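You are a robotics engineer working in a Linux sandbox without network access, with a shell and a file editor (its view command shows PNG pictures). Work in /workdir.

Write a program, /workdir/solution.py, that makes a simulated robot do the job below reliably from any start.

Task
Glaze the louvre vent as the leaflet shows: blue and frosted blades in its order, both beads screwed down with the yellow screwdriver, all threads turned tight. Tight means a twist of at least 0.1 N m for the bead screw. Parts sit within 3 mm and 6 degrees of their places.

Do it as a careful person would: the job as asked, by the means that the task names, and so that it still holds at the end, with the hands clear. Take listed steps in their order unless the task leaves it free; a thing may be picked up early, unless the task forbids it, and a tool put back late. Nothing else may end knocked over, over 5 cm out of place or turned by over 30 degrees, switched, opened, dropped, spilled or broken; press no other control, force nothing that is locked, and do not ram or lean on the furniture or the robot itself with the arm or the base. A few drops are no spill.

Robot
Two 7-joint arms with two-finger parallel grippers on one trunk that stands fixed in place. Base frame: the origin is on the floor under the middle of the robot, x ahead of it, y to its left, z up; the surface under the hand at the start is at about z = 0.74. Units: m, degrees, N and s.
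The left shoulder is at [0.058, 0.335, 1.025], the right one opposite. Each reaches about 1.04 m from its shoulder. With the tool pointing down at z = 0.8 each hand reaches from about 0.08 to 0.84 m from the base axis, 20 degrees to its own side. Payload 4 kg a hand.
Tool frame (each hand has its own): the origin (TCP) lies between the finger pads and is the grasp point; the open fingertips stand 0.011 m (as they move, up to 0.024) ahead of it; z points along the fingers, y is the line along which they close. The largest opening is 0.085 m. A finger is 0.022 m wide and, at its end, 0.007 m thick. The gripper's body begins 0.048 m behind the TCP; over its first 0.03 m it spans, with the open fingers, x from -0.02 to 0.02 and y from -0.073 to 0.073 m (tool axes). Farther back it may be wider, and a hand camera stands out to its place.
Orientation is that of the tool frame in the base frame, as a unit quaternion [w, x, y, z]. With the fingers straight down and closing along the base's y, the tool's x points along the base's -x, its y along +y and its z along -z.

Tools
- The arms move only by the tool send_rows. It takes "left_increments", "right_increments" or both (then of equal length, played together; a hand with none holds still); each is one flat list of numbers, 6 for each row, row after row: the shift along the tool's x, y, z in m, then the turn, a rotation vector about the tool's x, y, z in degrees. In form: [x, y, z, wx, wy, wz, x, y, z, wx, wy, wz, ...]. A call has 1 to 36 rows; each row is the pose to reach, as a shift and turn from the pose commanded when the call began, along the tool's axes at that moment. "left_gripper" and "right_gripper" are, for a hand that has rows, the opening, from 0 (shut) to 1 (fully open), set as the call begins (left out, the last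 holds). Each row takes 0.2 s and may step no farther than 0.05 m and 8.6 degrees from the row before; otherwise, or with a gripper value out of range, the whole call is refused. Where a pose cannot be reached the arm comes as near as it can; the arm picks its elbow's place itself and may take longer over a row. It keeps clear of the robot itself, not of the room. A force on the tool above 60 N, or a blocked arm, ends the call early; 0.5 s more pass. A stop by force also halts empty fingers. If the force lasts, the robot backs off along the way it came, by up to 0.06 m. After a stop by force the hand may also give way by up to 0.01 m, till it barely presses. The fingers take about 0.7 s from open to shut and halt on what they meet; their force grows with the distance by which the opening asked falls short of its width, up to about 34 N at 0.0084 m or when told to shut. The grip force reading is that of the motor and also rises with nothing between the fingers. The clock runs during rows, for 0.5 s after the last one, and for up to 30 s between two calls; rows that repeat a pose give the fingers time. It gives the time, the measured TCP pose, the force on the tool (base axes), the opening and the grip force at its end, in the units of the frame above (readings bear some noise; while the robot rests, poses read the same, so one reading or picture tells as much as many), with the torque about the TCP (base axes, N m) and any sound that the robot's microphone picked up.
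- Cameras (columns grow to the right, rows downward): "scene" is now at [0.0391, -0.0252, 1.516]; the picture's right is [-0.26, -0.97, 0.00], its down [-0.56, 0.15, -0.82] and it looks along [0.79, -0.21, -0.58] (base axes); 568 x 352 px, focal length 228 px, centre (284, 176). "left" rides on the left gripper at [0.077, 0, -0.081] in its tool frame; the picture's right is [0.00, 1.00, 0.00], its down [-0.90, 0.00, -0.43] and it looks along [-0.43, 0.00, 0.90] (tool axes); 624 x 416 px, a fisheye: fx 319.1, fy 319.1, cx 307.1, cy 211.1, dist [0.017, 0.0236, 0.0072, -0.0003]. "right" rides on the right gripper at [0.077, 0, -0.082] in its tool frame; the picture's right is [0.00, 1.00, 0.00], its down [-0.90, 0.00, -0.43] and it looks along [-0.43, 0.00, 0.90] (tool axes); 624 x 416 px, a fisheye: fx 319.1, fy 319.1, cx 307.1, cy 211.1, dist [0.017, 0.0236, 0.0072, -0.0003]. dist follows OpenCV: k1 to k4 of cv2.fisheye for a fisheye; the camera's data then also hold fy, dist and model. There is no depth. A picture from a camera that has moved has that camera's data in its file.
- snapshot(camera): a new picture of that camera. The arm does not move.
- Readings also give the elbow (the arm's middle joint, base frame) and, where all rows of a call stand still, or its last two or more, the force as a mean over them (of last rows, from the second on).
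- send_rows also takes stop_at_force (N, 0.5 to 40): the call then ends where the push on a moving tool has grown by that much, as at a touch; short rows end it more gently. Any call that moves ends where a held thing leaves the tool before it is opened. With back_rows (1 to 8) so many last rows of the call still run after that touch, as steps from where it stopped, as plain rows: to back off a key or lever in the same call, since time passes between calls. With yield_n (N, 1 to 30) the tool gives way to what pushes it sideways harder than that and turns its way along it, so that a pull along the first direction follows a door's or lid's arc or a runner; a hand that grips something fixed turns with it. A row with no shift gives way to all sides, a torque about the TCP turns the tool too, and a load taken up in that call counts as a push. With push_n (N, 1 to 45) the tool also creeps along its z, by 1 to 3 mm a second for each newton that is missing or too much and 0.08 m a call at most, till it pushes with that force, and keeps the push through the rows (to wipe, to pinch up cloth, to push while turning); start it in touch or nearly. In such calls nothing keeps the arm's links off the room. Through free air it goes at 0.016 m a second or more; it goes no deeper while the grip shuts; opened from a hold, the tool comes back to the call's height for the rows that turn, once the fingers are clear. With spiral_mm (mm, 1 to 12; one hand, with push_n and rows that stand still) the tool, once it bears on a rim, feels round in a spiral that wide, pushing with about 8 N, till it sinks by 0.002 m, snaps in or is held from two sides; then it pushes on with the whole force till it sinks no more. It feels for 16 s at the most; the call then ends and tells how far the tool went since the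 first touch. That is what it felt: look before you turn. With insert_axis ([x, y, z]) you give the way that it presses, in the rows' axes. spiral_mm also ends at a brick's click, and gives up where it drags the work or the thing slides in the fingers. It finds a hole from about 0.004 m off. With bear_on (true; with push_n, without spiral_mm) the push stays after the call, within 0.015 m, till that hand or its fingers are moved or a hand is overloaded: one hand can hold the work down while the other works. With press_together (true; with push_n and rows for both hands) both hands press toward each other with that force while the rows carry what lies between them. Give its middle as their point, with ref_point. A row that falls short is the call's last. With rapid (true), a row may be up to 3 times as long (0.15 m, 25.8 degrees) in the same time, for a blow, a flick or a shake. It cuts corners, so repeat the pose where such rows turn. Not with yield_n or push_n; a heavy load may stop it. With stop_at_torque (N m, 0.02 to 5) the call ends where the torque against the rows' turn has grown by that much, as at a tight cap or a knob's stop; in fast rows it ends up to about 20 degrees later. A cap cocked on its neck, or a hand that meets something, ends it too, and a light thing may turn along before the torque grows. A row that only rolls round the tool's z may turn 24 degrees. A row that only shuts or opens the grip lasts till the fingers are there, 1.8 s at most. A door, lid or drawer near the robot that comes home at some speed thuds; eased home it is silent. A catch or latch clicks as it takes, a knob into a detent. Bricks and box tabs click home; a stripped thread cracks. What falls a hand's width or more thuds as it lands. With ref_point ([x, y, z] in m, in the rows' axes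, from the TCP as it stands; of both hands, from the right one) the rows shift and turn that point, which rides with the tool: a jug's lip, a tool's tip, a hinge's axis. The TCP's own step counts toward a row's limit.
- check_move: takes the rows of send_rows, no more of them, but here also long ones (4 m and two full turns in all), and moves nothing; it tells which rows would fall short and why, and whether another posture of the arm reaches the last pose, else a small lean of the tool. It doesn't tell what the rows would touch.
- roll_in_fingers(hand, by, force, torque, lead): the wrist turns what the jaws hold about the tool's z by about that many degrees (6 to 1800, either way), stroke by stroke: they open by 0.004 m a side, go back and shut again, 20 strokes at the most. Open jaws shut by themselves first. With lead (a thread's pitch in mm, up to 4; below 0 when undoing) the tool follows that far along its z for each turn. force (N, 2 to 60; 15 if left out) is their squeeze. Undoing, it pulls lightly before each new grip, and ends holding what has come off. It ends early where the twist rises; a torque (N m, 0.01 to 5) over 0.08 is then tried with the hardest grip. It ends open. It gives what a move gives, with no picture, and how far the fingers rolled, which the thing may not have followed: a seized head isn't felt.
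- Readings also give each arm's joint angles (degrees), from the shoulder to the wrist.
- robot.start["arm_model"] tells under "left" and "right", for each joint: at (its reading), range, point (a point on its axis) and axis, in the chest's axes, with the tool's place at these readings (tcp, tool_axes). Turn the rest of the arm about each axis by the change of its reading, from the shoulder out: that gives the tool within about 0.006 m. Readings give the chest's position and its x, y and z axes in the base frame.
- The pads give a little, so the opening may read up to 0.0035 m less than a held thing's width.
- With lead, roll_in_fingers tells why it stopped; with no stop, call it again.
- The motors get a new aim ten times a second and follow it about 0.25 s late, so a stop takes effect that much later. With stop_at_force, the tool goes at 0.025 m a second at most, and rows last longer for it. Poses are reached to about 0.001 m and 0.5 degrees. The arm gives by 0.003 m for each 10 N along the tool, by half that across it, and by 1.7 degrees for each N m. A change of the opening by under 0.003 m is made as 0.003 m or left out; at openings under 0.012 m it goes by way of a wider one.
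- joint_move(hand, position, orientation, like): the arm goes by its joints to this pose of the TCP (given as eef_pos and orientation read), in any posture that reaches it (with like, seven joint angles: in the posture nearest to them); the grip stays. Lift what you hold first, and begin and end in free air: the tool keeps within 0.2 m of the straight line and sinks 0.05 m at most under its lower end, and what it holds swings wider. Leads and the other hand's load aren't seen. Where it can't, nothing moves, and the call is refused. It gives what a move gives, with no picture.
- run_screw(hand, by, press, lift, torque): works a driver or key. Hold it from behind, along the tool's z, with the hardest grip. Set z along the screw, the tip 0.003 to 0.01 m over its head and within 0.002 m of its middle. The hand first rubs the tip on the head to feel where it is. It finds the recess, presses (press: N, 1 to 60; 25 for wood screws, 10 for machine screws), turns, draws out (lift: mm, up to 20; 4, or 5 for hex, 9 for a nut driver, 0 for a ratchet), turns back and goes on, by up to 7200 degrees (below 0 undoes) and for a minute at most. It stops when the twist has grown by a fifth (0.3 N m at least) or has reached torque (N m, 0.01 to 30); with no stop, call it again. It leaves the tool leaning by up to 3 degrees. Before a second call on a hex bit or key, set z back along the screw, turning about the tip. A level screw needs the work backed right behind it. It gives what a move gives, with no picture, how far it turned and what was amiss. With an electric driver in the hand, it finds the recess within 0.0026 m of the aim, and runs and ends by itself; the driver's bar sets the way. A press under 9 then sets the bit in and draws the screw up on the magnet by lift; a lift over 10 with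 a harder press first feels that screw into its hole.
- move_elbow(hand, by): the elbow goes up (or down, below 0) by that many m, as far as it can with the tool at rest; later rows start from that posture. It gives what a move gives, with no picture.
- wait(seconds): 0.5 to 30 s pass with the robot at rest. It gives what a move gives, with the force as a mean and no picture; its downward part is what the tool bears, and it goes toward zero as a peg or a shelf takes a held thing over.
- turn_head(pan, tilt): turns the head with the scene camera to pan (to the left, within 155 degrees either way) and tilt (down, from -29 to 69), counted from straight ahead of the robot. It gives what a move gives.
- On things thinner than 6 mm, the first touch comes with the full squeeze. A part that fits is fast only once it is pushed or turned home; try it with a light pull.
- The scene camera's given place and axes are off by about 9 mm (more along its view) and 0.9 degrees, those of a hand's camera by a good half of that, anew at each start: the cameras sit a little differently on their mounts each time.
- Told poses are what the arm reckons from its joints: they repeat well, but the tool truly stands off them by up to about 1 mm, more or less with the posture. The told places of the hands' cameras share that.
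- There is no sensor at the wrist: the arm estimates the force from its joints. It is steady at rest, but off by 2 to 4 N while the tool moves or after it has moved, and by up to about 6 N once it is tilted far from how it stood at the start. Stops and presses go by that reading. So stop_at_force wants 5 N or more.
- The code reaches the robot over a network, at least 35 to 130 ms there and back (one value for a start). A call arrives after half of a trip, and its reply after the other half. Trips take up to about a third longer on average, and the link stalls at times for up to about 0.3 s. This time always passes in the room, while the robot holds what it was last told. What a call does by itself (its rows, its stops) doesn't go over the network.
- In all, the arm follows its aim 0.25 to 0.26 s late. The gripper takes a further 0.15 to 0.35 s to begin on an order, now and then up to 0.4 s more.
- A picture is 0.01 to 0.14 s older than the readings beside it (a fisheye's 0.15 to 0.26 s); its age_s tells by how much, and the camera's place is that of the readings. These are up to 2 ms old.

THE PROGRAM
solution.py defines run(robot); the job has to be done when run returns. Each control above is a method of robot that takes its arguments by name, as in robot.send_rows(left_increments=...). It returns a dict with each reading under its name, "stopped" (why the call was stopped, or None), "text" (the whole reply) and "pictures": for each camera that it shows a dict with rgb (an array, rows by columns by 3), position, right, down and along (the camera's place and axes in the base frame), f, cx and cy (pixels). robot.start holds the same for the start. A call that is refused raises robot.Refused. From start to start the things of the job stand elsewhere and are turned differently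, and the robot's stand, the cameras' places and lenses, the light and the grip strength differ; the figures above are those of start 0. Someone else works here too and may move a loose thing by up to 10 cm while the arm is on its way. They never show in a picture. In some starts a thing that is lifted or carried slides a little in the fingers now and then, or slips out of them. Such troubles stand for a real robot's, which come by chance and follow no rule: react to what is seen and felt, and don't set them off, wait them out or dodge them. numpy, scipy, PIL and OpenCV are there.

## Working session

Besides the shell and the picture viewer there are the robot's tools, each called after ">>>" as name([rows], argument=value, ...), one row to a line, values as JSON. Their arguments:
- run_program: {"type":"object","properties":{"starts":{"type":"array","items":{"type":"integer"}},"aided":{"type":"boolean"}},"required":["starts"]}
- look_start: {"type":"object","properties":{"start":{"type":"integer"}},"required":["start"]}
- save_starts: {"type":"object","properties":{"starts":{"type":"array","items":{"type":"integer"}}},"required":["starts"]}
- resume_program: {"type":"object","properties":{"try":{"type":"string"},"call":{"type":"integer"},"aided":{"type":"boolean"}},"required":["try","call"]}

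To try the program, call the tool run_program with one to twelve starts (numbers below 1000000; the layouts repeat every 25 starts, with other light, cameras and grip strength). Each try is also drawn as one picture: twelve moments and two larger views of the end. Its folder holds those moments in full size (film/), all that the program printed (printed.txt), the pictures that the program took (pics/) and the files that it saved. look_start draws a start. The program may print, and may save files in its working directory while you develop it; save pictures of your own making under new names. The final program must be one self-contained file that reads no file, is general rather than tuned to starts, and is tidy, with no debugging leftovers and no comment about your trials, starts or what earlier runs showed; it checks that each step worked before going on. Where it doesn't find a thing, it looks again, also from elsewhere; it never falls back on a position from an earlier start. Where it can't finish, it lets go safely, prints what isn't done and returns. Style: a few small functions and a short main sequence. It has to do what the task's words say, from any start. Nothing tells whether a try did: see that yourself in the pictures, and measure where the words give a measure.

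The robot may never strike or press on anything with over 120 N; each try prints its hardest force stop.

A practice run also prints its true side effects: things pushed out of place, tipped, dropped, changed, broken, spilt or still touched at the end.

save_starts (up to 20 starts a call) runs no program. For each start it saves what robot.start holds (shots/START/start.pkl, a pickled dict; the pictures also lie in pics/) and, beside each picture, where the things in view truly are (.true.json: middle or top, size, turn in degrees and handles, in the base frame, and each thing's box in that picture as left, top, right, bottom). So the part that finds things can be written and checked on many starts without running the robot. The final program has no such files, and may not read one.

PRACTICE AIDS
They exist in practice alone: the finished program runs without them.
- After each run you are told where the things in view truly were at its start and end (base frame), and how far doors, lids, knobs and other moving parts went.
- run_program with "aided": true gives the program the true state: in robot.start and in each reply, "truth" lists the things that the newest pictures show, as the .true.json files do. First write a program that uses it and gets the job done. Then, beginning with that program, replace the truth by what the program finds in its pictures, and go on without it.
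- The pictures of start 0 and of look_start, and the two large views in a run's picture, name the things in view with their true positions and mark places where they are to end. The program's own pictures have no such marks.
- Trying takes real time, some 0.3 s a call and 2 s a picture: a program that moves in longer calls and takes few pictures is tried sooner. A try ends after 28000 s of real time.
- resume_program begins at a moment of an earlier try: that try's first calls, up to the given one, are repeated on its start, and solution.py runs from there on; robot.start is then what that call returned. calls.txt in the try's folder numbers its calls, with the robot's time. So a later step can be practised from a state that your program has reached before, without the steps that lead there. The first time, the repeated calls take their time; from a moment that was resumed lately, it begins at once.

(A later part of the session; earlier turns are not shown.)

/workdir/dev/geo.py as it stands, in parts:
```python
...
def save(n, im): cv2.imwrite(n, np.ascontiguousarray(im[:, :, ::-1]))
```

>>> run_program(starts=[220,221,222,223,224,226,227,230,235,237,239,241])

```text
start 220: the program ran to its end; ended at 1019 s after 639 calls; force stops 0; side effects: none; picture: runs/050_start220/film.png
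truly, at the start (base frame, m): blue blade middle [0.695, 0.146, 0.79], turned -90.0 degrees; frosted blade middle [0.695, 0.11, 0.79], turned -90.0 degrees; frosted blade middle [0.695, 0.218, 0.79], turned -90.0 degrees; blue blade middle [0.695, 0.182, 0.79], turned -90.0 degrees; frosted blade middle [0.695, 0.29, 0.79], turned -90.0 degrees; blue blade middle [0.695, 0.254, 0.79], turned -90.0 degrees; glazing bead middle [0.695, -0.315, 0.768], turned 0.0 degrees; glazing bead middle [0.695, -0.375, 0.768], turned 0.0 degrees; bead screw middle [0.545, -0.195, 0.764], turned -60.0 degrees; bead screw middle [0.577, -0.21, 0.764], turned 109.0 degrees; louvre frame middle [0.72, -0.1, 0.79], turned -90.0 degrees
truly, at the end (base frame, m): blue blade middle [0.721, 0.0, 0.789], turned 90.0 degrees; frosted blade middle [0.72, -0.04, 0.789], turned 90.0 degrees; frosted blade middle [0.72, -0.08, 0.789], turned 90.0 degrees; blue blade middle [0.72, -0.12, 0.789], turned 90.0 degrees; frosted blade middle [0.719, -0.16, 0.789], turned 90.0 degrees; blue blade middle [0.72, -0.2, 0.789], turned 90.0 degrees; glazing bead middle [0.802, -0.1, 0.824], turned 90.0 degrees; glazing bead middle [0.638, -0.1, 0.824], turned 90.0 degrees; bead screw middle [0.802, -0.1, 0.824], turned -119.0 degrees; bead screw middle [0.638, -0.1, 0.824], turned 65.0 degrees; cross screwdriver middle [0.745, -0.454, 0.77], turned 0.0 degrees; louvre frame middle [0.72, -0.1, 0.79], turned -90.0 degrees; louvre job board middle [0.695, -0.1, 0.755], turned -90.0 degrees; louvre leaflet middle [1.01, -0.327, 0.873], turned -85.0 degrees
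The far screw is down and stands against about 0.58 N m.
The near screw is down and stands against about 0.46 N m.

start 221: the program ran to its end; ended at 1087 s after 686 calls; force stops 0; side effects: none; picture: runs/050_start221/film.png
truly, at the start (base frame, m): blue blade middle [0.745, 0.196, 0.79], turned -90.0 degrees; frosted blade middle [0.745, 0.16, 0.79], turned -90.0 degrees; frosted blade middle [0.745, 0.268, 0.79], turned -90.0 degrees; blue blade middle [0.745, 0.232, 0.79], turned -90.0 degrees; frosted blade middle [0.745, 0.34, 0.79], turned -90.0 degrees; blue blade middle [0.745, 0.304, 0.79], turned -90.0 degrees; glazing bead middle [0.745, -0.265, 0.768], turned 0.0 degrees; glazing bead middle [0.745, -0.325, 0.768], turned 0.0 degrees; bead screw middle [0.601, -0.193, 0.764], turned -82.0 degrees; bead screw middle [0.567, -0.301, 0.744], turned -91.0 degrees
truly, at the end (base frame, m): blue blade middle [0.771, 0.05, 0.789], turned 90.0 degrees; frosted blade middle [0.77, 0.01, 0.789], turned 90.0 degrees; frosted blade middle [0.77, -0.03, 0.789], turned 90.0 degrees; blue blade middle [0.77, -0.07, 0.789], turned 90.0 degrees; frosted blade middle [0.77, -0.11, 0.789], turned 90.0 degrees; blue blade middle [0.77, -0.15, 0.789], turned 90.0 degrees; glazing bead middle [0.853, -0.051, 0.824], turned 90.0 degrees; glazing bead middle [0.688, -0.049, 0.824], turned 90.0 degrees; bead screw middle [0.852, -0.05, 0.824], turned -115.0 degrees; bead screw middle [0.688, -0.05, 0.824], turned 10.0 degrees; cross screwdriver middle [0.794, -0.406, 0.77], turned 1.0 degrees; louvre frame middle [0.77, -0.05, 0.79], turned -90.0 degrees; louvre job board middle [0.745, -0.05, 0.755], turned -90.0 degrees; louvre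 leaflet middle [1.071, -0.351, 0.873], turned -86.0 degrees
near bead: the bead cannot be made out in the hand
The far screw is down and stands against about 0.51 N m.
The near screw is down and stands against about 0.50 N m.

start 222: the program ran to its end; ended at 1211 s after 756 calls; force stops 0; side effects: none; picture: runs/050_start222/film.png
truly, at the start (base frame, m): blue blade middle [0.695, 0.296, 0.79], turned -90.0 degrees; frosted blade middle [0.695, 0.26, 0.79], turned -90.0 degrees; frosted blade middle [0.695, 0.368, 0.79], turned -90.0 degrees; blue blade middle [0.695, 0.332, 0.79], turned -90.0 degrees; frosted blade middle [0.695, 0.44, 0.79], turned -90.0 degrees; blue blade middle [0.695, 0.404, 0.79], turned -90.0 degrees; glazing bead middle [0.695, -0.165, 0.768], turned 0.0 degrees; glazing bead middle [0.695, -0.225, 0.768], turned 0.0 degrees; bead screw middle [0.534, 0.019, 0.764], turned -156.0 degrees; bead screw middle [0.529, -0.382, 0.744], turned 168.0 degrees; louvre frame middle [0.72, 0.05, 0.79], turned -90.0 degrees; louvre job board middle [0.695, 0.05, 0.755], turned -90.0 degrees
truly, at the end (base frame, m): blue blade middle [0.721, 0.15, 0.789], turned 90.0 degrees; frosted blade middle [0.721, 0.11, 0.789], turned 90.0 degrees; frosted blade middle [0.721, 0.07, 0.789], turned 90.0 degrees; blue blade middle [0.721, 0.03, 0.789], turned 90.0 degrees; frosted blade middle [0.721, -0.01, 0.789], turned 90.0 degrees; blue blade middle [0.72, -0.05, 0.789], turned 90.0 degrees; glazing bead middle [0.803, 0.049, 0.824], turned 90.0 degrees; glazing bead middle [0.638, 0.05, 0.824], turned 90.0 degrees; bead screw middle [0.802, 0.05, 0.824], turned 162.0 degrees; bead screw middle [0.638, 0.05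, 0.824], turned -71.0 degrees; cross screwdriver middle [0.741, -0.309, 0.77], turned 1.0 degrees; louvre frame middle [0.72, 0.05, 0.79], turned -90.0 degrees; louvre job board middle [0.695, 0.05, 0.755], turned -90.0 degrees; louvre leaflet middle [1.026, -0.266, 0.873], turned -90.0 degrees
blade 1: stopped in row 5 (left hand): the held thing left the tool; the commanded pose is now the measured one
blade 1: stopped in row 5 (left hand): the held thing left the tool; the commanded pose is now the measured one
near bead: stopped in row 6 (right hand): the held thing left the tool; the commanded pose is now the measured one
The far screw is down and stands against about 0.63 N m.
The near screw is down and stands against about 0.68 N m.
putting the screwdriver back: stopped (right hand): the held thing left the tool; the commanded pose is now the measured one

start 223: the program ran to its end; ended at 1079 s after 691 calls; force stops 0; side effects: none; picture: runs/050_start223/film.png
truly, at the start (base frame, m): blue blade middle [0.695, 0.246, 0.79], turned -90.0 degrees; frosted blade middle [0.695, 0.21, 0.79], turned -90.0 degrees; frosted blade middle [0.695, 0.318, 0.79], turned -90.0 degrees; blue blade middle [0.695, 0.282, 0.79], turned -90.0 degrees; frosted blade middle [0.695, 0.39, 0.79], turned -90.0 degrees; blue blade middle [0.695, 0.354, 0.79], turned -90.0 degrees; glazing bead middle [0.695, -0.215, 0.768], turned 0.0 degrees; glazing bead middle [0.695, -0.275, 0.768], turned 0.0 degrees; bead screw middle [0.562, -0.08, 0.764], turned -112.0 degrees; bead screw middle [0.546, -0.348, 0.764], turned -12.0 degrees; louvre frame middle [0.72, 0.0, 0.79], turned -90.0 degrees; louvre job board middle [0.695, 0.0, 0.755], turned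 -90.0 degrees; cross screwdriver middle [0.74, -0.36, 0.77], turned 0.0 degrees
truly, at the end (base frame, m): blue blade middle [0.721, 0.099, 0.789], turned 90.0 degrees; frosted blade middle [0.721, 0.059, 0.789], turned 90.0 degrees; frosted blade middle [0.721, 0.019, 0.789], turned 90.0 degrees; blue blade middle [0.721, -0.021, 0.789], turned 90.0 degrees; frosted blade middle [0.72, -0.061, 0.789], turned 90.0 degrees; blue blade middle [0.721, -0.101, 0.789], turned 90.0 degrees; glazing bead middle [0.803, -0.001, 0.824], turned 90.0 degrees; glazing bead middle [0.638, 0.0, 0.824], turned 90.0 degrees; bead screw middle [0.639, 0.0, 0.824], turned -165.0 degrees; bead screw middle [0.803, 0.0, 0.824], turned -50.0 degrees; cross screwdriver middle [0.743, -0.357, 0.77], turned 0.0 degrees; louvre frame middle [0.721, 0.0, 0.79], turned -90.0 degrees; louvre job board middle [0.695, 0.0, 0.755], turned -90.0 degrees; louvre leaflet middle [1.028, -0.23, 0.873], turned -77.0 degrees
far bead: stopped in row 5 (right hand): the held thing left the tool; the commanded pose is now the measured one
near screw: stopped in row 5 (right hand): the held thing left the tool; the commanded pose is now the measured one
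The far screw is down and stands against about 0.56 N m.
The near screw is down and stands against about 0.58 N m.

start 224: the program ran to its end; ended at 1073 s after 648 calls; force stops 0; side effects: none; picture: runs/050_start224/film.png
truly, at the start (base frame, m): blue blade middle [0.745, 0.196, 0.79], turned -90.0 degrees; frosted blade middle [0.745, 0.16, 0.79], turned -90.0 degrees; frosted blade middle [0.745, 0.268, 0.79], turned -90.0 degrees; blue blade middle [0.745, 0.232, 0.79], turned -90.0 degrees; frosted blade middle [0.745, 0.34, 0.79], turned -90.0 degrees; blue blade middle [0.745, 0.304, 0.79], turned -90.0 degrees; glazing bead middle [0.745, -0.265, 0.768], turned 0.0 degrees; glazing bead middle [0.745, -0.325, 0.768], turned 0.0 degrees; bead screw middle [0.689, -0.448, 0.764], turned -175.0 degrees
truly, at the end (base frame, m): blue blade middle [0.769, 0.049, 0.789], turned 90.0 degrees; frosted blade middle [0.77, 0.009, 0.789], turned 90.0 degrees; frosted blade middle [0.77, -0.031, 0.789], turned 90.0 degrees; blue blade middle [0.77, -0.071, 0.789], turned 90.0 degrees; frosted blade middle [0.77, -0.111, 0.789], turned 90.0 degrees; blue blade middle [0.769, -0.151, 0.789], turned 90.0 degrees; glazing bead middle [0.852, -0.052, 0.824], turned 90.0 degrees; glazing bead middle [0.687, -0.051, 0.824], turned 90.0 degrees; bead screw middle [0.852, -0.051, 0.824], turned 66.0 degrees; bead screw middle [0.688, -0.051, 0.824], turned 68.0 degrees; cross screwdriver middle [0.797, -0.408, 0.77], turned -1.0 degrees; louvre frame middle [0.77, -0.051, 0.79], turned -90.0 degrees; louvre job board middle [0.745, -0.05, 0.755], turned -90.0 degrees; louvre leaflet middle [1.097, -0.227, 0.873], turned -98.0 degrees
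The far screw is down and stands against about 0.77 N m.
The near screw is down and stands against about 0.80 N m.

start 226: the program ran to its end; ended at 1414 s after 832 calls; force stops 0; side effects: none; picture: runs/050_start226/film.png
truly, at the start (base frame, m): blue blade middle [0.695, 0.296, 0.79], turned -90.0 degrees; frosted blade middle [0.695, 0.26, 0.79], turned -90.0 degrees; frosted blade middle [0.695, 0.368, 0.79], turned -90.0 degrees; blue blade middle [0.695, 0.332, 0.79], turned -90.0 degrees; frosted blade middle [0.695, 0.44, 0.79], turned -90.0 degrees; blue blade middle [0.695, 0.404, 0.79], turned -90.0 degrees; glazing bead middle [0.695, -0.165, 0.768], turned 0.0 degrees; glazing bead middle [0.695, -0.225, 0.768], turned 0.0 degrees; bead screw middle [0.517, -0.292, 0.744], turned -54.0 degrees; bead screw middle [0.564, -0.078, 0.764], turned 138.0 degrees; louvre frame middle [0.72, 0.05, 0.79], turned -90.0 degrees; louvre job board middle [0.695, 0.05, 0.755], turned -90.0 degrees
truly, at the end (base frame, m): blue blade middle [0.722, 0.15, 0.789], turned 90.0 degrees; frosted blade middle [0.722, 0.11, 0.789], turned 90.0 degrees; frosted blade middle [0.722, 0.07, 0.789], turned 90.0 degrees; blue blade middle [0.721, 0.03, 0.789], turned 90.0 degrees; frosted blade middle [0.72, -0.01, 0.789], turned 90.0 degrees; blue blade middle [0.721, -0.05, 0.789], turned 90.0 degrees; glazing bead middle [0.803, 0.05, 0.824], turned 90.0 degrees; glazing bead middle [0.639, 0.051, 0.824], turned 90.0 degrees; bead screw middle [0.639, 0.05, 0.824], turned 113.0 degrees; bead screw middle [0.803, 0.05, 0.824], turned 102.0 degrees; cross screwdriver middle [0.744, -0.307, 0.77], turned -1.0 degrees; louvre frame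 middle [0.721, 0.05, 0.79], turned -90.0 degrees; louvre job board middle [0.695, 0.05, 0.755], turned -90.0 degrees; louvre leaflet middle [1.036, -0.14, 0.873], turned -91.0 degrees
The far screw is down and stands against about 0.54 N m.
tightening the near screw: the handle has crept too far through the jaws
The near screw is down and stands against about 0.66 N m.

start 227: the program ran to its end; ended at 1001 s after 654 calls; force stops 0; side effects: none; picture: runs/050_start227/film.png
truly, at the start (base frame, m): blue blade middle [0.695, 0.246, 0.79], turned -90.0 degrees; frosted blade middle [0.695, 0.21, 0.79], turned -90.0 degrees; frosted blade middle [0.695, 0.318, 0.79], turned -90.0 degrees; blue blade middle [0.695, 0.282, 0.79], turned -90.0 degrees; frosted blade middle [0.695, 0.39, 0.79], turned -90.0 degrees; blue blade middle [0.695, 0.354, 0.79], turned -90.0 degrees; glazing bead middle [0.695, -0.215, 0.768], turned 0.0 degrees; glazing bead middle [0.695, -0.275, 0.768], turned 0.0 degrees; bead screw middle [0.682, -0.417, 0.764], turned -44.0 degrees; bead screw middle [0.612, -0.398, 0.764], turned -1.0 degrees; louvre frame middle [0.72, 0.0, 0.79], turned -90.0 degrees; louvre job board middle [0.695, 0.0, 0.755], turned -90.0 degrees
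truly, at the end (base frame, m): blue blade middle [0.721, 0.099, 0.789], turned 90.0 degrees; frosted blade middle [0.721, 0.059, 0.789], turned 90.0 degrees; frosted blade middle [0.721, 0.019, 0.789], turned 90.0 degrees; blue blade middle [0.72, -0.021, 0.789], turned 90.0 degrees; frosted blade middle [0.721, -0.061, 0.789], turned 90.0 degrees; blue blade middle [0.72, -0.101, 0.789], turned 90.0 degrees; glazing bead middle [0.803, -0.001, 0.824], turned 90.0 degrees; glazing bead middle [0.638, 0.0, 0.824], turned 90.0 degrees; bead screw middle [0.802, -0.001, 0.824], turned -81.0 degrees; bead screw middle [0.638, 0.0, 0.824], turned -75.0 degrees; cross screwdriver middle [0.744, -0.357, 0.77], turned 0.0 degrees; louvre frame middle [0.72, 0.0, 0.79], turned -90.0 degrees; louvre job board middle [0.695, 0.0, 0.755], turned -90.0 degrees
The far screw is down and stands against about 0.41 N m.
The near screw is down and stands against about 0.59 N m.

start 230: the program ran to its end; ended at 1020 s after 670 calls; force stops 0; side effects: none; picture: runs/050_start230/film.png
truly, at the start (base frame, m): blue blade middle [0.695, 0.196, 0.79], turned -90.0 degrees; frosted blade middle [0.695, 0.16, 0.79], turned -90.0 degrees; frosted blade middle [0.695, 0.268, 0.79], turned -90.0 degrees; blue blade middle [0.695, 0.232, 0.79], turned -90.0 degrees; frosted blade middle [0.695, 0.34, 0.79], turned -90.0 degrees; blue blade middle [0.695, 0.304, 0.79], turned -90.0 degrees; glazing bead middle [0.695, -0.265, 0.768], turned 0.0 degrees; glazing bead middle [0.695, -0.325, 0.768], turned 0.0 degrees; bead screw middle [0.668, -0.479, 0.749], turned 22.0 degrees; bead screw middle [0.618, -0.395, 0.764], turned -30.0 degrees; louvre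 frame middle [0.72, -0.05, 0.79], turned -90.0 degrees; louvre job board middle [0.695, -0.05, 0.755], turned -90.0 degrees; cross screwdriver middle [0.74, -0.41, 0.77], turned 0.0 degrees
truly, at the end (base frame, m): blue blade middle [0.721, 0.049, 0.789], turned 90.0 degrees; frosted blade middle [0.721, 0.009, 0.789], turned 90.0 degrees; frosted blade middle [0.721, -0.031, 0.789], turned 90.0 degrees; blue blade middle [0.72, -0.071, 0.789], turned 90.0 degrees; frosted blade middle [0.72, -0.111, 0.789], turned 90.0 degrees; blue blade middle [0.72, -0.151, 0.789], turned 90.0 degrees; glazing bead middle [0.802, -0.051, 0.824], turned 90.0 degrees; glazing bead middle [0.639, -0.052, 0.824], turned 90.0 degrees; bead screw middle [0.803, -0.051, 0.824], turned 67.0 degrees; bead screw middle [0.639, -0.051, 0.824], turned -79.0 degrees; cross screwdriver middle [0.744, -0.405, 0.77], turned 1.0 degrees; louvre frame middle [0.721, -0.051, 0.79], turned -90.0 degrees; louvre job board middle [0.695, -0.05, 0.755], turned -90.0 degrees; louvre leaflet middle [1.057, -0.317, 0.873], turned -83.0 degrees
The far screw is down and stands against about 0.66 N m.
The near screw is down and stands against about 0.71 N m.

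start 235: the program ran to its end; ended at 1151 s after 744 calls; force stops 0; side effects: none; picture: runs/050_start235/film.png
truly, at the start (base frame, m): blue blade middle [0.745, 0.196, 0.79], turned -90.0 degrees; frosted blade middle [0.745, 0.16, 0.79], turned -90.0 degrees; frosted blade middle [0.745, 0.268, 0.79], turned -90.0 degrees; blue blade middle [0.745, 0.232, 0.79], turned -90.0 degrees; frosted blade middle [0.745, 0.34, 0.79], turned -90.0 degrees; blue blade middle [0.745, 0.304, 0.79], turned -90.0 degrees; glazing bead middle [0.745, -0.265, 0.768], turned 0.0 degrees; glazing bead middle [0.745, -0.325, 0.768], turned 0.0 degrees; bead screw middle [0.605, -0.225, 0.764], turned 67.0 degrees; bead screw middle [0.689, -0.373, 0.764], turned -116.0 degrees
truly, at the end (base frame, m): blue blade middle [0.771, 0.049, 0.789], turned 90.0 degrees; frosted blade middle [0.771, 0.009, 0.789], turned 90.0 degrees; frosted blade middle [0.771, -0.031, 0.789], turned 90.0 degrees; blue blade middle [0.771, -0.071, 0.789], turned 90.0 degrees; frosted blade middle [0.77, -0.111, 0.789], turned 90.0 degrees; blue blade middle [0.771, -0.151, 0.789], turned 90.0 degrees; glazing bead middle [0.853, -0.051, 0.824], turned 90.0 degrees; glazing bead middle [0.688, -0.05, 0.824], turned 90.0 degrees; bead screw middle [0.689, -0.05, 0.824], turned 16.0 degrees; bead screw middle [0.853, -0.051, 0.824], turned -54.0 degrees; cross screwdriver middle [0.794, -0.407, 0.77], turned 1.0 degrees; louvre frame middle [0.771, -0.051, 0.79], turned -90.0 degrees; louvre job board middle [0.745, -0.05, 0.755], turned -90.0 degrees; louvre leaflet middle [1.084, -0.335, 0.873], turned -98.0 degrees
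The far screw is down and stands against about 0.54 N m.
The near screw is down and stands against about 0.71 N m.

start 237: the program ran to its end; ended at 1123 s after 682 calls; force stops 0; side effects: none; picture: runs/050_start237/film.png
truly, at the start (base frame, m): blue blade middle [0.695, 0.146, 0.79], turned -90.0 degrees; frosted blade middle [0.695, 0.11, 0.79], turned -90.0 degrees; frosted blade middle [0.695, 0.218, 0.79], turned -90.0 degrees; blue blade middle [0.695, 0.182, 0.79], turned -90.0 degrees; frosted blade middle [0.695, 0.29, 0.79], turned -90.0 degrees; blue blade middle [0.695, 0.254, 0.79], turned -90.0 degrees; glazing bead middle [0.695, -0.315, 0.768], turned 0.0 degrees; glazing bead middle [0.695, -0.375, 0.768], turned 0.0 degrees; bead screw middle [0.62, -0.414, 0.764], turned 138.0 degrees; bead screw middle [0.556, -0.26, 0.764], turned -118.0 degrees
truly, at the end (base frame, m): blue blade middle [0.722, 0.0, 0.789], turned 90.0 degrees; frosted blade middle [0.722, -0.04, 0.789], turned 90.0 degrees; frosted blade middle [0.721, -0.08, 0.789], turned 90.0 degrees; blue blade middle [0.721, -0.12, 0.789], turned 90.0 degrees; frosted blade middle [0.721, -0.16, 0.789], turned 90.0 degrees; blue blade middle [0.721, -0.2, 0.789], turned 90.0 degrees; glazing bead middle [0.803, -0.101, 0.824], turned 90.0 degrees; glazing bead middle [0.639, -0.101, 0.824], turned 90.0 degrees; bead screw middle [0.639, -0.1, 0.824], turned 9.0 degrees; bead screw middle [0.803, -0.1, 0.824], turned -176.0 degrees; cross screwdriver middle [0.745, -0.453, 0.77], turned 3.0 degrees; louvre frame middle [0.721, -0.1, 0.79], turned -90.0 degrees; louvre job board middle [0.695, -0.101, 0.755], turned -90.0 degrees; louvre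 leaflet middle [1.042, -0.391, 0.873], turned -82.0 degrees
far screw: the right hand does not hold the screw
The far screw is down and stands against about 0.74 N m.
The near screw is down and stands against about 0.80 N m.

start 239: the program ran to its end; ended at 623 s after 371 calls; force stops 0; side effects: none; picture: runs/050_start239/film.png
truly, at the start (base frame, m): blue blade middle [0.745, 0.196, 0.79], turned -90.0 degrees; frosted blade middle [0.745, 0.16, 0.79], turned -90.0 degrees; frosted blade middle [0.745, 0.268, 0.79], turned -90.0 degrees; blue blade middle [0.745, 0.232, 0.79], turned -90.0 degrees; frosted blade middle [0.745, 0.34, 0.79], turned -90.0 degrees; blue blade middle [0.745, 0.304, 0.79], turned -90.0 degrees; glazing bead middle [0.745, -0.265, 0.768], turned 0.0 degrees; glazing bead middle [0.745, -0.325, 0.768], turned 0.0 degrees; bead screw middle [0.698, -0.365, 0.764], turned -7.0 degrees; bead screw middle [0.608, -0.162, 0.764], turned 134.0 degrees
truly, at the end (base frame, m): blue blade middle [0.77, 0.05, 0.789], turned 90.0 degrees; frosted blade middle [0.765, 0.145, 0.797], turned -90.0 degrees; frosted blade middle [0.771, 0.01, 0.789], turned 90.0 degrees; blue blade middle [0.77, -0.07, 0.789], turned 90.0 degrees; frosted blade middle [0.771, -0.03, 0.789], turned 90.0 degrees; blue blade middle [0.745, 0.304, 0.79], turned -90.0 degrees; glazing bead middle [0.745, -0.265, 0.768], turned 0.0 degrees; glazing bead middle [0.745, -0.325, 0.768], turned 0.0 degrees; bead screw middle [0.698, -0.365, 0.764], turned -7.0 degrees; bead screw middle [0.608, -0.162, 0.764], turned 134.0 degrees; cross screwdriver middle [0.79, -0.41, 0.77], turned 0.0 degrees; louvre frame middle [0.77, -0.05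, 0.79], turned -90.0 degrees; louvre job board middle [0.745, -0.05, 0.755], turned -90.0 degrees; louvre leaflet middle [1.072, -0.268, 0.873], turned -101.0 degrees
blade 2: stopped in row 5 (left hand): the held thing left the tool; the commanded pose is now the measured one
blade 5: no frosted blade is in sight
blade 5: no frosted blade is in sight
blade 5: no frosted blade is in sight
blade 5: no frosted blade is in sight
blade 5: no frosted blade is in sight
blade 5: no frosted blade is in sight
blade 5: no frosted blade is in sight
blade 5: no frosted blade is in sight
Not done: blade 5, blade 6, far bead, near bead, far screw, near screw, tightening the far screw, tightening the near screw, putting the screwdriver back

start 241: the program ran to its end; ended at 1111 s after 731 calls; force stops 0; side effects: none; picture: runs/050_start241/film.png
truly, at the start (base frame, m): blue blade middle [0.695, 0.246, 0.79], turned -90.0 degrees; frosted blade middle [0.695, 0.21, 0.79], turned -90.0 degrees; frosted blade middle [0.695, 0.318, 0.79], turned -90.0 degrees; blue blade middle [0.695, 0.282, 0.79], turned -90.0 degrees; frosted blade middle [0.695, 0.39, 0.79], turned -90.0 degrees; blue blade middle [0.695, 0.354, 0.79], turned -90.0 degrees; glazing bead middle [0.695, -0.215, 0.768], turned 0.0 degrees; glazing bead middle [0.695, -0.275, 0.768], turned 0.0 degrees; bead screw middle [0.521, -0.394, 0.749], turned -79.0 degrees; bead screw middle [0.553, -0.428, 0.749], turned 127.0 degrees; louvre frame middle [0.72, 0.0, 0.79], turned -90.0 degrees; louvre job board middle [0.695, 0.0, 0.755], turned -90.0 degrees
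truly, at the end (base frame, m): blue blade middle [0.721, 0.1, 0.789], turned 90.0 degrees; frosted blade middle [0.72, 0.06, 0.789], turned 90.0 degrees; frosted blade middle [0.72, 0.02, 0.789], turned 90.0 degrees; blue blade middle [0.72, -0.02, 0.789], turned 90.0 degrees; frosted blade middle [0.72, -0.06, 0.789], turned 90.0 degrees; blue blade middle [0.72, -0.1, 0.789], turned 90.0 degrees; glazing bead middle [0.802, 0.0, 0.824], turned 90.0 degrees; glazing bead middle [0.638, 0.0, 0.824], turned 90.0 degrees; bead screw middle [0.638, 0.0, 0.824], turned -108.0 degrees; bead screw middle [0.802, 0.0, 0.824], turned 159.0 degrees; cross screwdriver middle [0.747, -0.356, 0.77], turned 0.0 degrees; louvre frame middle [0.72, 0.0, 0.79], turned -90.0 degrees; louvre job board middle [0.695, -0.001, 0.755], turned -90.0 degrees; louvre leaflet middle [1.051, -0.178, 0.873], turned -91.0 degrees
The far screw is down and stands against about 0.46 N m.
The near screw is down and stands against about 0.51 N m.
```

```bash
cd /workdir; cmp solution.py dev/final_050.py && echo same; ls runs/050_start239 runs/050_start239/pics | head -120; cat runs/050_start239/printed.txt
```

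```text
same
runs/050_start239:
calls.txt
film
film.png
pics
printed.txt
solution.py

runs/050_start239/pics:
000_left.json
000_left.png
000_right.json
000_right.png
000_scene.json
000_scene.png
006_right.json
006_right.png
011_right.json
011_right.png
015_right.json
015_right.png
019_right.json
019_right.png
022_right.json
022_right.png
026_right.json
026_right.png
030_right.json
030_right.png
035_left.json
035_left.png
039_left.json
039_left.png
042_left.json
042_left.png
046_left.json
046_left.png
050_left.json
050_left.png
056_left.json
056_left.png
058_left.json
058_left.png
075_left.json
075_left.png
081_left.json
081_left.png
084_left.json
084_left.png
086_left.json
086_left.png
099_left.json
099_left.png
101_left.json
101_left.png
117_left.json
117_left.png
123_left.json
123_left.png
125_left.json
125_left.png
127_left.json
127_left.png
143_left.json
143_left.png
149_left.json
149_left.png
151_left.json
151_left.png
153_left.json
153_left.png
168_left.json
168_left.png
174_left.json
174_left.png
176_left.json
176_left.png
178_left.json
178_left.png
180_left.json
180_left.png
182_left.json
182_left.png
184_left.json
184_left.png
187_left.json
187_left.png
189_left.json
189_left.png
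191_left.json
191_left.png
193_left.json
193_left.png
195_left.json
195_left.png
198_left.json
198_left.png
200_left.json
200_left.png
207_left.json
207_left.png
209_left.json
209_left.png
211_left.json
211_left.png
213_left.json
213_left.png
215_left.json
215_left.png
217_left.json
217_left.png
219_left.json
219_left.png
221_left.json
221_left.png
224_left.json
224_left.png
226_left.json
226_left.png
228_left.json
blade 2: stopped in row 5 (left hand): the held thing left the tool; the commanded pose is now the measured one
blade 5: no frosted blade is in sight
blade 5: no frosted blade is in sight
blade 5: no frosted blade is in sight
blade 5: no frosted blade is in sight
blade 5: no frosted blade is in sight
blade 5: no frosted blade is in sight
blade 5: no frosted blade is in sight
blade 5: no frosted blade is in sight
Not done: blade 5, blade 6, far bead, near bead, far screw, near screw, tightening the far screw, tightening the near screw, putting the screwdriver back
```

View /workdir/runs/050_start239/film.png

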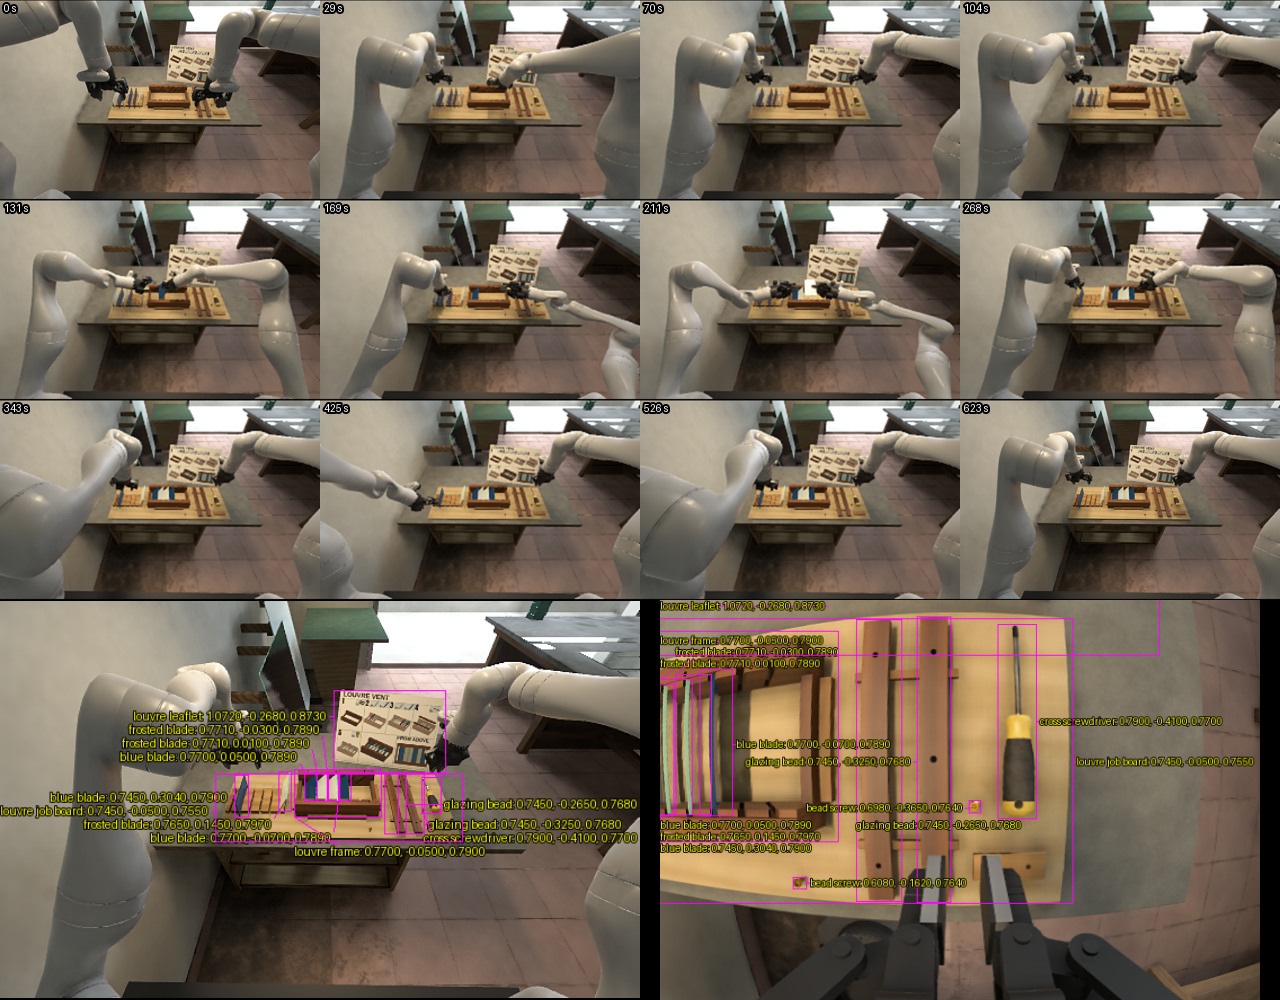

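View /workdir/runs/050_start241/film.png

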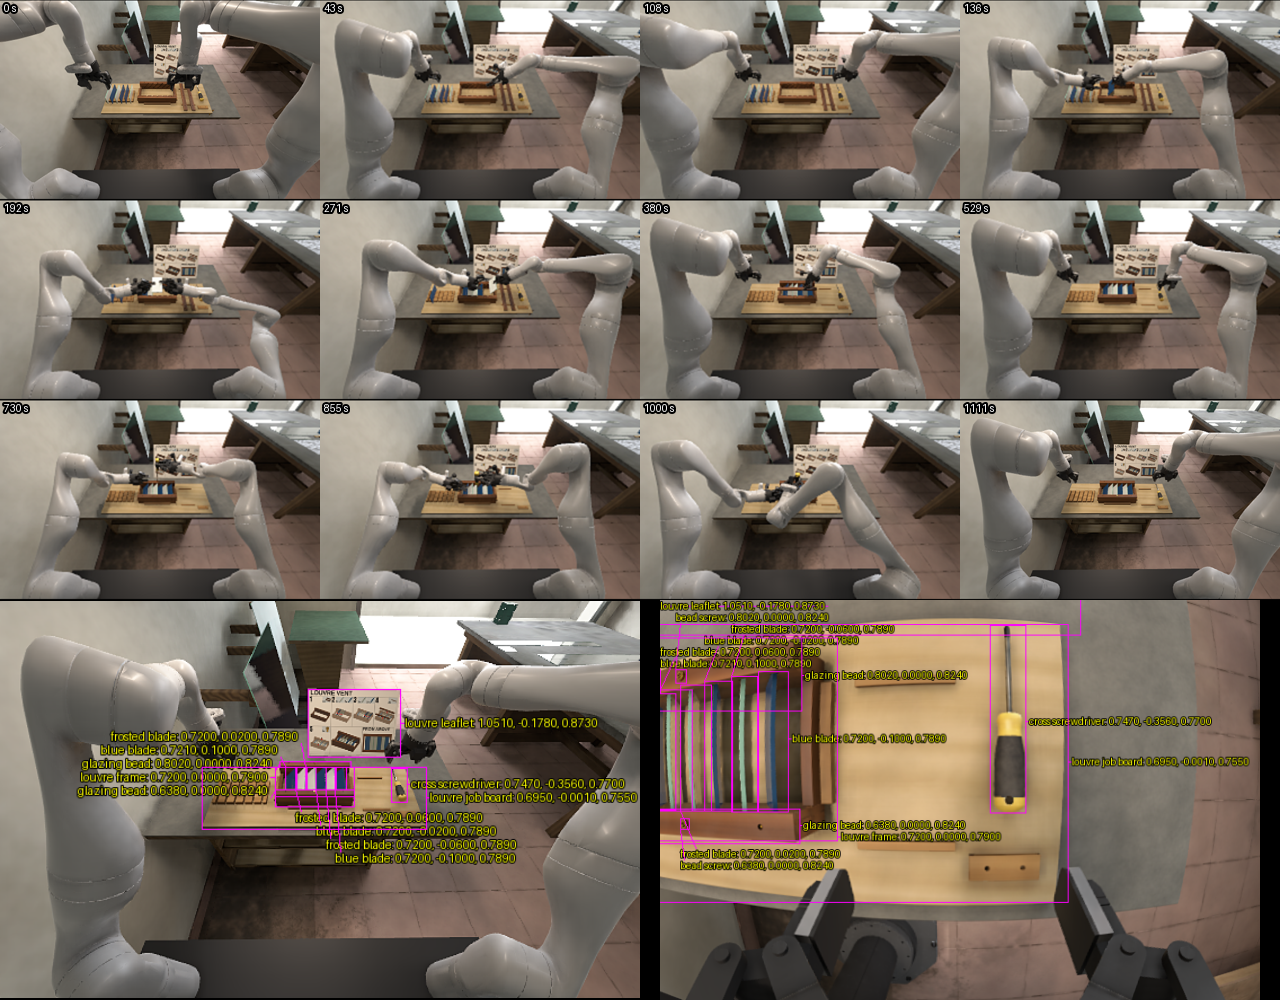

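```bash
cd /workdir; sed -n 60,210p runs/050_start239/calls.txt | cut -c1-170; ls src; wc -l src/*; tail -n 3 /tmp/gain/*.txt | head -60
```

```text
60 129.5 s snapshot
61 131.0 s send_rows
62 134.9 s send_rows
63 136.1 s send_rows
64 137.5 s send_rows
65 137.6 s snapshot
66 140.3 s send_rows
67 140.4 s snapshot
68 142.2 s send_rows
69 142.3 s snapshot
70 143.3 s send_rows
71 144.3 s send_rows
72 145.6 s send_rows
73 147.4 s send_rows
74 149.2 s send_rows
75 151.4 s send_rows
76 153.5 s joint_move
77 155.2 s send_rows
78 158.9 s joint_move
79 161.1 s send_rows
80 161.1 s snapshot
81 162.9 s send_rows
82 163.0 s snapshot
83 164.2 s send_rows
84 165.2 s send_rows
85 166.3 s send_rows
86 169.2 s send_rows
87 170.8 s send_rows
88 173.6 s send_rows
89 175.0 s send_rows
90 176.3 s send_rows
91 177.7 s send_rows
92 178.7 s send_rows
93 180.6 s send_rows
94 182.5 s send_rows
95 183.3 s move_elbow
96 183.4 s snapshot
97 184.9 s send_rows
98 188.9 s send_rows
99 190.3 s send_rows
100 191.7 s send_rows
101 191.8 s snapshot
102 194.6 s send_rows
103 194.7 s snapshot
104 196.4 s send_rows
105 196.5 s snapshot
106 197.5 s send_rows
107 198.5 s send_rows
108 199.7 s send_rows
109 201.5 s send_rows
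110 203.1 s send_rows
111 205.9 s send_rows
112 207.2 s send_rows
113 208.6 s send_rows
114 209.8 s send_rows
115 210.8 s send_rows
116 212.7 s send_rows
117 214.2 s send_rows
118 215.1 s move_elbow
119 215.2 s snapshot
120 216.7 s send_rows
121 220.7 s send_rows
122 221.8 s send_rows
123 223.2 s send_rows
124 223.3 s snapshot
125 226.1 s send_rows
126 226.1 s snapshot
127 227.9 s send_rows
128 228.0 s snapshot
129 229.0 s send_rows
130 230.1 s send_rows
131 231.5 s send_rows
132 233.2 s send_rows
133 234.8 s send_rows
134 237.7 s send_rows
135 239.1 s send_rows
136 240.5 s send_rows
137 241.7 s send_rows
138 242.8 s send_rows
139 244.5 s send_rows
140 246.4 s send_rows
141 247.3 s move_elbow
142 247.3 s snapshot
143 248.8 s send_rows
144 252.9 s send_rows
145 254.1 s send_rows
146 255.4 s send_rows
147 255.5 s snapshot
148 258.3 s send_rows
149 258.4 s snapshot
150 260.1 s send_rows
151 260.2 s snapshot
152 262.0 s send_rows
153 262.1 s snapshot
154 263.9 s send_rows
155 263.9 s snapshot
156 265.7 s send_rows
157 265.8 s snapshot
158 267.6 s send_rows
159 267.7 s snapshot
160 269.5 s send_rows
161 269.6 s snapshot
162 271.8 s send_rows
163 271.8 s snapshot
164 279.0 s send_rows
165 279.0 s snapshot
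166 281.2 s send_rows
167 281.3 s snapshot
168 287.8 s send_rows
169 287.8 s snapshot
170 290.3 s send_rows
171 290.4 s snapshot
172 296.7 s send_rows
173 299.5 s joint_move
174 301.7 s send_rows
175 303.9 s joint_move
176 305.3 s send_rows
177 305.4 s snapshot
178 307.2 s send_rows
179 307.2 s snapshot
180 309.0 s send_rows
181 309.1 s snapshot
182 310.9 s send_rows
183 310.9 s snapshot
184 312.8 s send_rows
185 312.8 s snapshot
186 314.6 s send_rows
187 314.7 s snapshot
188 316.5 s send_rows
189 316.6 s snapshot
190 318.7 s send_rows
191 318.8 s snapshot
192 325.2 s send_rows
193 325.3 s snapshot
194 327.5 s send_rows
195 327.6 s snapshot
196 334.3 s send_rows
197 334.4 s snapshot
198 336.8 s send_rows
199 336.9 s snapshot
200 343.3 s send_rows
201 346.2 s joint_move
202 347.7 s send_rows
203 349.0 s joint_move
204 350.4 s send_rows
205 350.5 s snapshot
206 352.2 s send_rows
207 352.3 s snapshot
208 354.1 s send_rows
209 354.2 s snapshot
210 356.0 s send_rows
a_base.py
b_see.py
c_blades.py
d_beads.py
dev_wrap.py
e_screws.py
f_driver.py
g_main.py
t_165.py
t_beads.py
t_far.py
t_far_main.py
t_flip.py
t_lean.py
t_lean_main.py
t_main.py
t_noblades.py
t_old_point.py
t_slant.py
t_slant2.py
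t_stop6.py
t_survey.py
t_survey_full.py
   301 src/a_base.py
   265 src/b_see.py
   154 src/c_blades.py
   128 src/d_beads.py
    47 src/dev_wrap.py
   229 src/e_screws.py
   269 src/f_driver.py
    58 src/g_main.py
    64 src/t_165.py
    55 src/t_beads.py
    94 src/t_far.py
    53 src/t_far_main.py
    47 src/t_flip.py
    98 src/t_lean.py
    57 src/t_lean_main.py
    21 src/t_main.py
    48 src/t_noblades.py
     6 src/t_old_point.py
   108 src/t_slant.py
   105 src/t_slant2.py
    59 src/t_stop6.py
     9 src/t_survey.py
    25 src/t_survey_full.py
  2300 total
==> /tmp/gain/200_258.txt <==
[|608] driver 0.6245 0.0965 [-0.044 -0.357 -0.049] 0.0 0.0
[|608] driver back [0.0025 0.003  0.    ] 0.0
COMPLETE 610 611

==> /tmp/gain/200_88.txt <==
[|329] see -46 0.6562 [-0.4  7.2] [0.  0.4] [-167.4   -0.2   20.5   82.1   -0.    17.7    0.     0.     0. ] [ 0.3 -0.9  4.4]
[|331] see 46 0.4959 [-0.4  7. ] [ 0.2 -4. ] [-167.4   -0.1   20.6   82.2    0.1   17.7    0.    -0.     0.1] [ 0.2 -0.1  3.3]
DEVIATED (334, 'snapshot') 611

==> /tmp/gain/206_258.txt <==
[|630] driver 0.5662 0.0637 [-0.045 -0.353 -0.049] 0.0 0.0
[|630] driver back [0.0035 0.0065 0.    ] 0.0
COMPLETE 632 633

==> /tmp/gain/206_88.txt <==
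[|630] driver 0.5364 0.0634 [-0.045 -0.353 -0.049] 0.0 0.0
[|630] driver back [0.0035 0.0065 0.    ] 0.0
COMPLETE 632 633

==> /tmp/gain/211_258.txt <==
[|234] leaning 0.6025 [-0.062 -0.37  -0.064] -45.0 50.0
[|234] driver 0.3447 0.3204 [-0.062 -0.37  -0.064] -45.0 -0.766
DEVIATED (240, 'snapshot') 666

==> /tmp/gain/211_88.txt <==
[|271] screw [-0.1364 -0.0619 -0.056 ] 0.1945 [-0.144  -0.0442 -0.058 ] [-0.3345  0.9192  0.2079]
[|277] screw [-0.0637 -0.4015 -0.056 ] 0.0008 [-0.0453 -0.3744 -0.073 ] [-0.1699  0.9633  0.2079]
DEVIATED (279, 'snapshot') 666

==> /tmp/gain/213_258.txt <==
[|654] driver 0.6693 0.1027 [-0.044 -0.354 -0.049] 0.0 0.0
[|654] driver back [0.0036 0.0059 0.    ] -1.0
COMPLETE 656 657

==> /tmp/gain/213_88.txt <==
[|654] driver 0.6398 0.1018 [-0.043 -0.355 -0.049] 0.0 0.0
[|654] driver back [0.0041 0.0054 0.    ] -1.0
COMPLETE 656 657

==> /tmp/gain/217_258.txt <==
[|236] screw [-0.0113 -0.066  -0.056 ] 0.1469 [ 0.0162 -0.0703 -0.058 ] [0.9781 0.     0.2079]
[|242] screw [ 0.0154 -0.3537 -0.056 ] 0.0 [ 0.0296 -0.3794 -0.073 ] [-0.6287 -0.7493  0.2079]
DEVIATED (246, 'snapshot') 616

==> /tmp/gain/217_88.txt <==
[|613] driver 0.5962 0.1165 [-0.041 -0.362 -0.049] 0.0 0.0
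[|613] driver back [ 0.0055 -0.0035  0.    ] 0.0
COMPLETE 615 616

==> /tmp/gain/219_258.txt <==
[|592] driver 0.704 0.0701 [-0.042 -0.354 -0.049] 0.0 0.0
[|592] driver back [0.0041 0.0054 0.    ] -1.0
COMPLETE 594 595

==> /tmp/gain/219_88.txt <==
[|592] driver 0.672 0.0912 [-0.042 -0.355 -0.049] 0.0 0.0
[|592] driver back [0.0046 0.0044 0.    ] -1.0
COMPLETE 594 595
```

```bash
cd /workdir; python - <<'E'
from PIL import Image
import glob
names=['075','081','084','086','168','174','176','178','180','182','184','187']
ims=[Image.open(f'runs/050_start239/pics/{n}_left.png').convert('RGB') for n in names]
W,H=ims[0].size
o=Image.new('RGB',(W*3,H*4))
for i,m in enumerate(ims): o.paste(m,((i%3)*W,(i//3)*H))
o.save('/tmp/m239.png')
E
```

```text
(no output)
```

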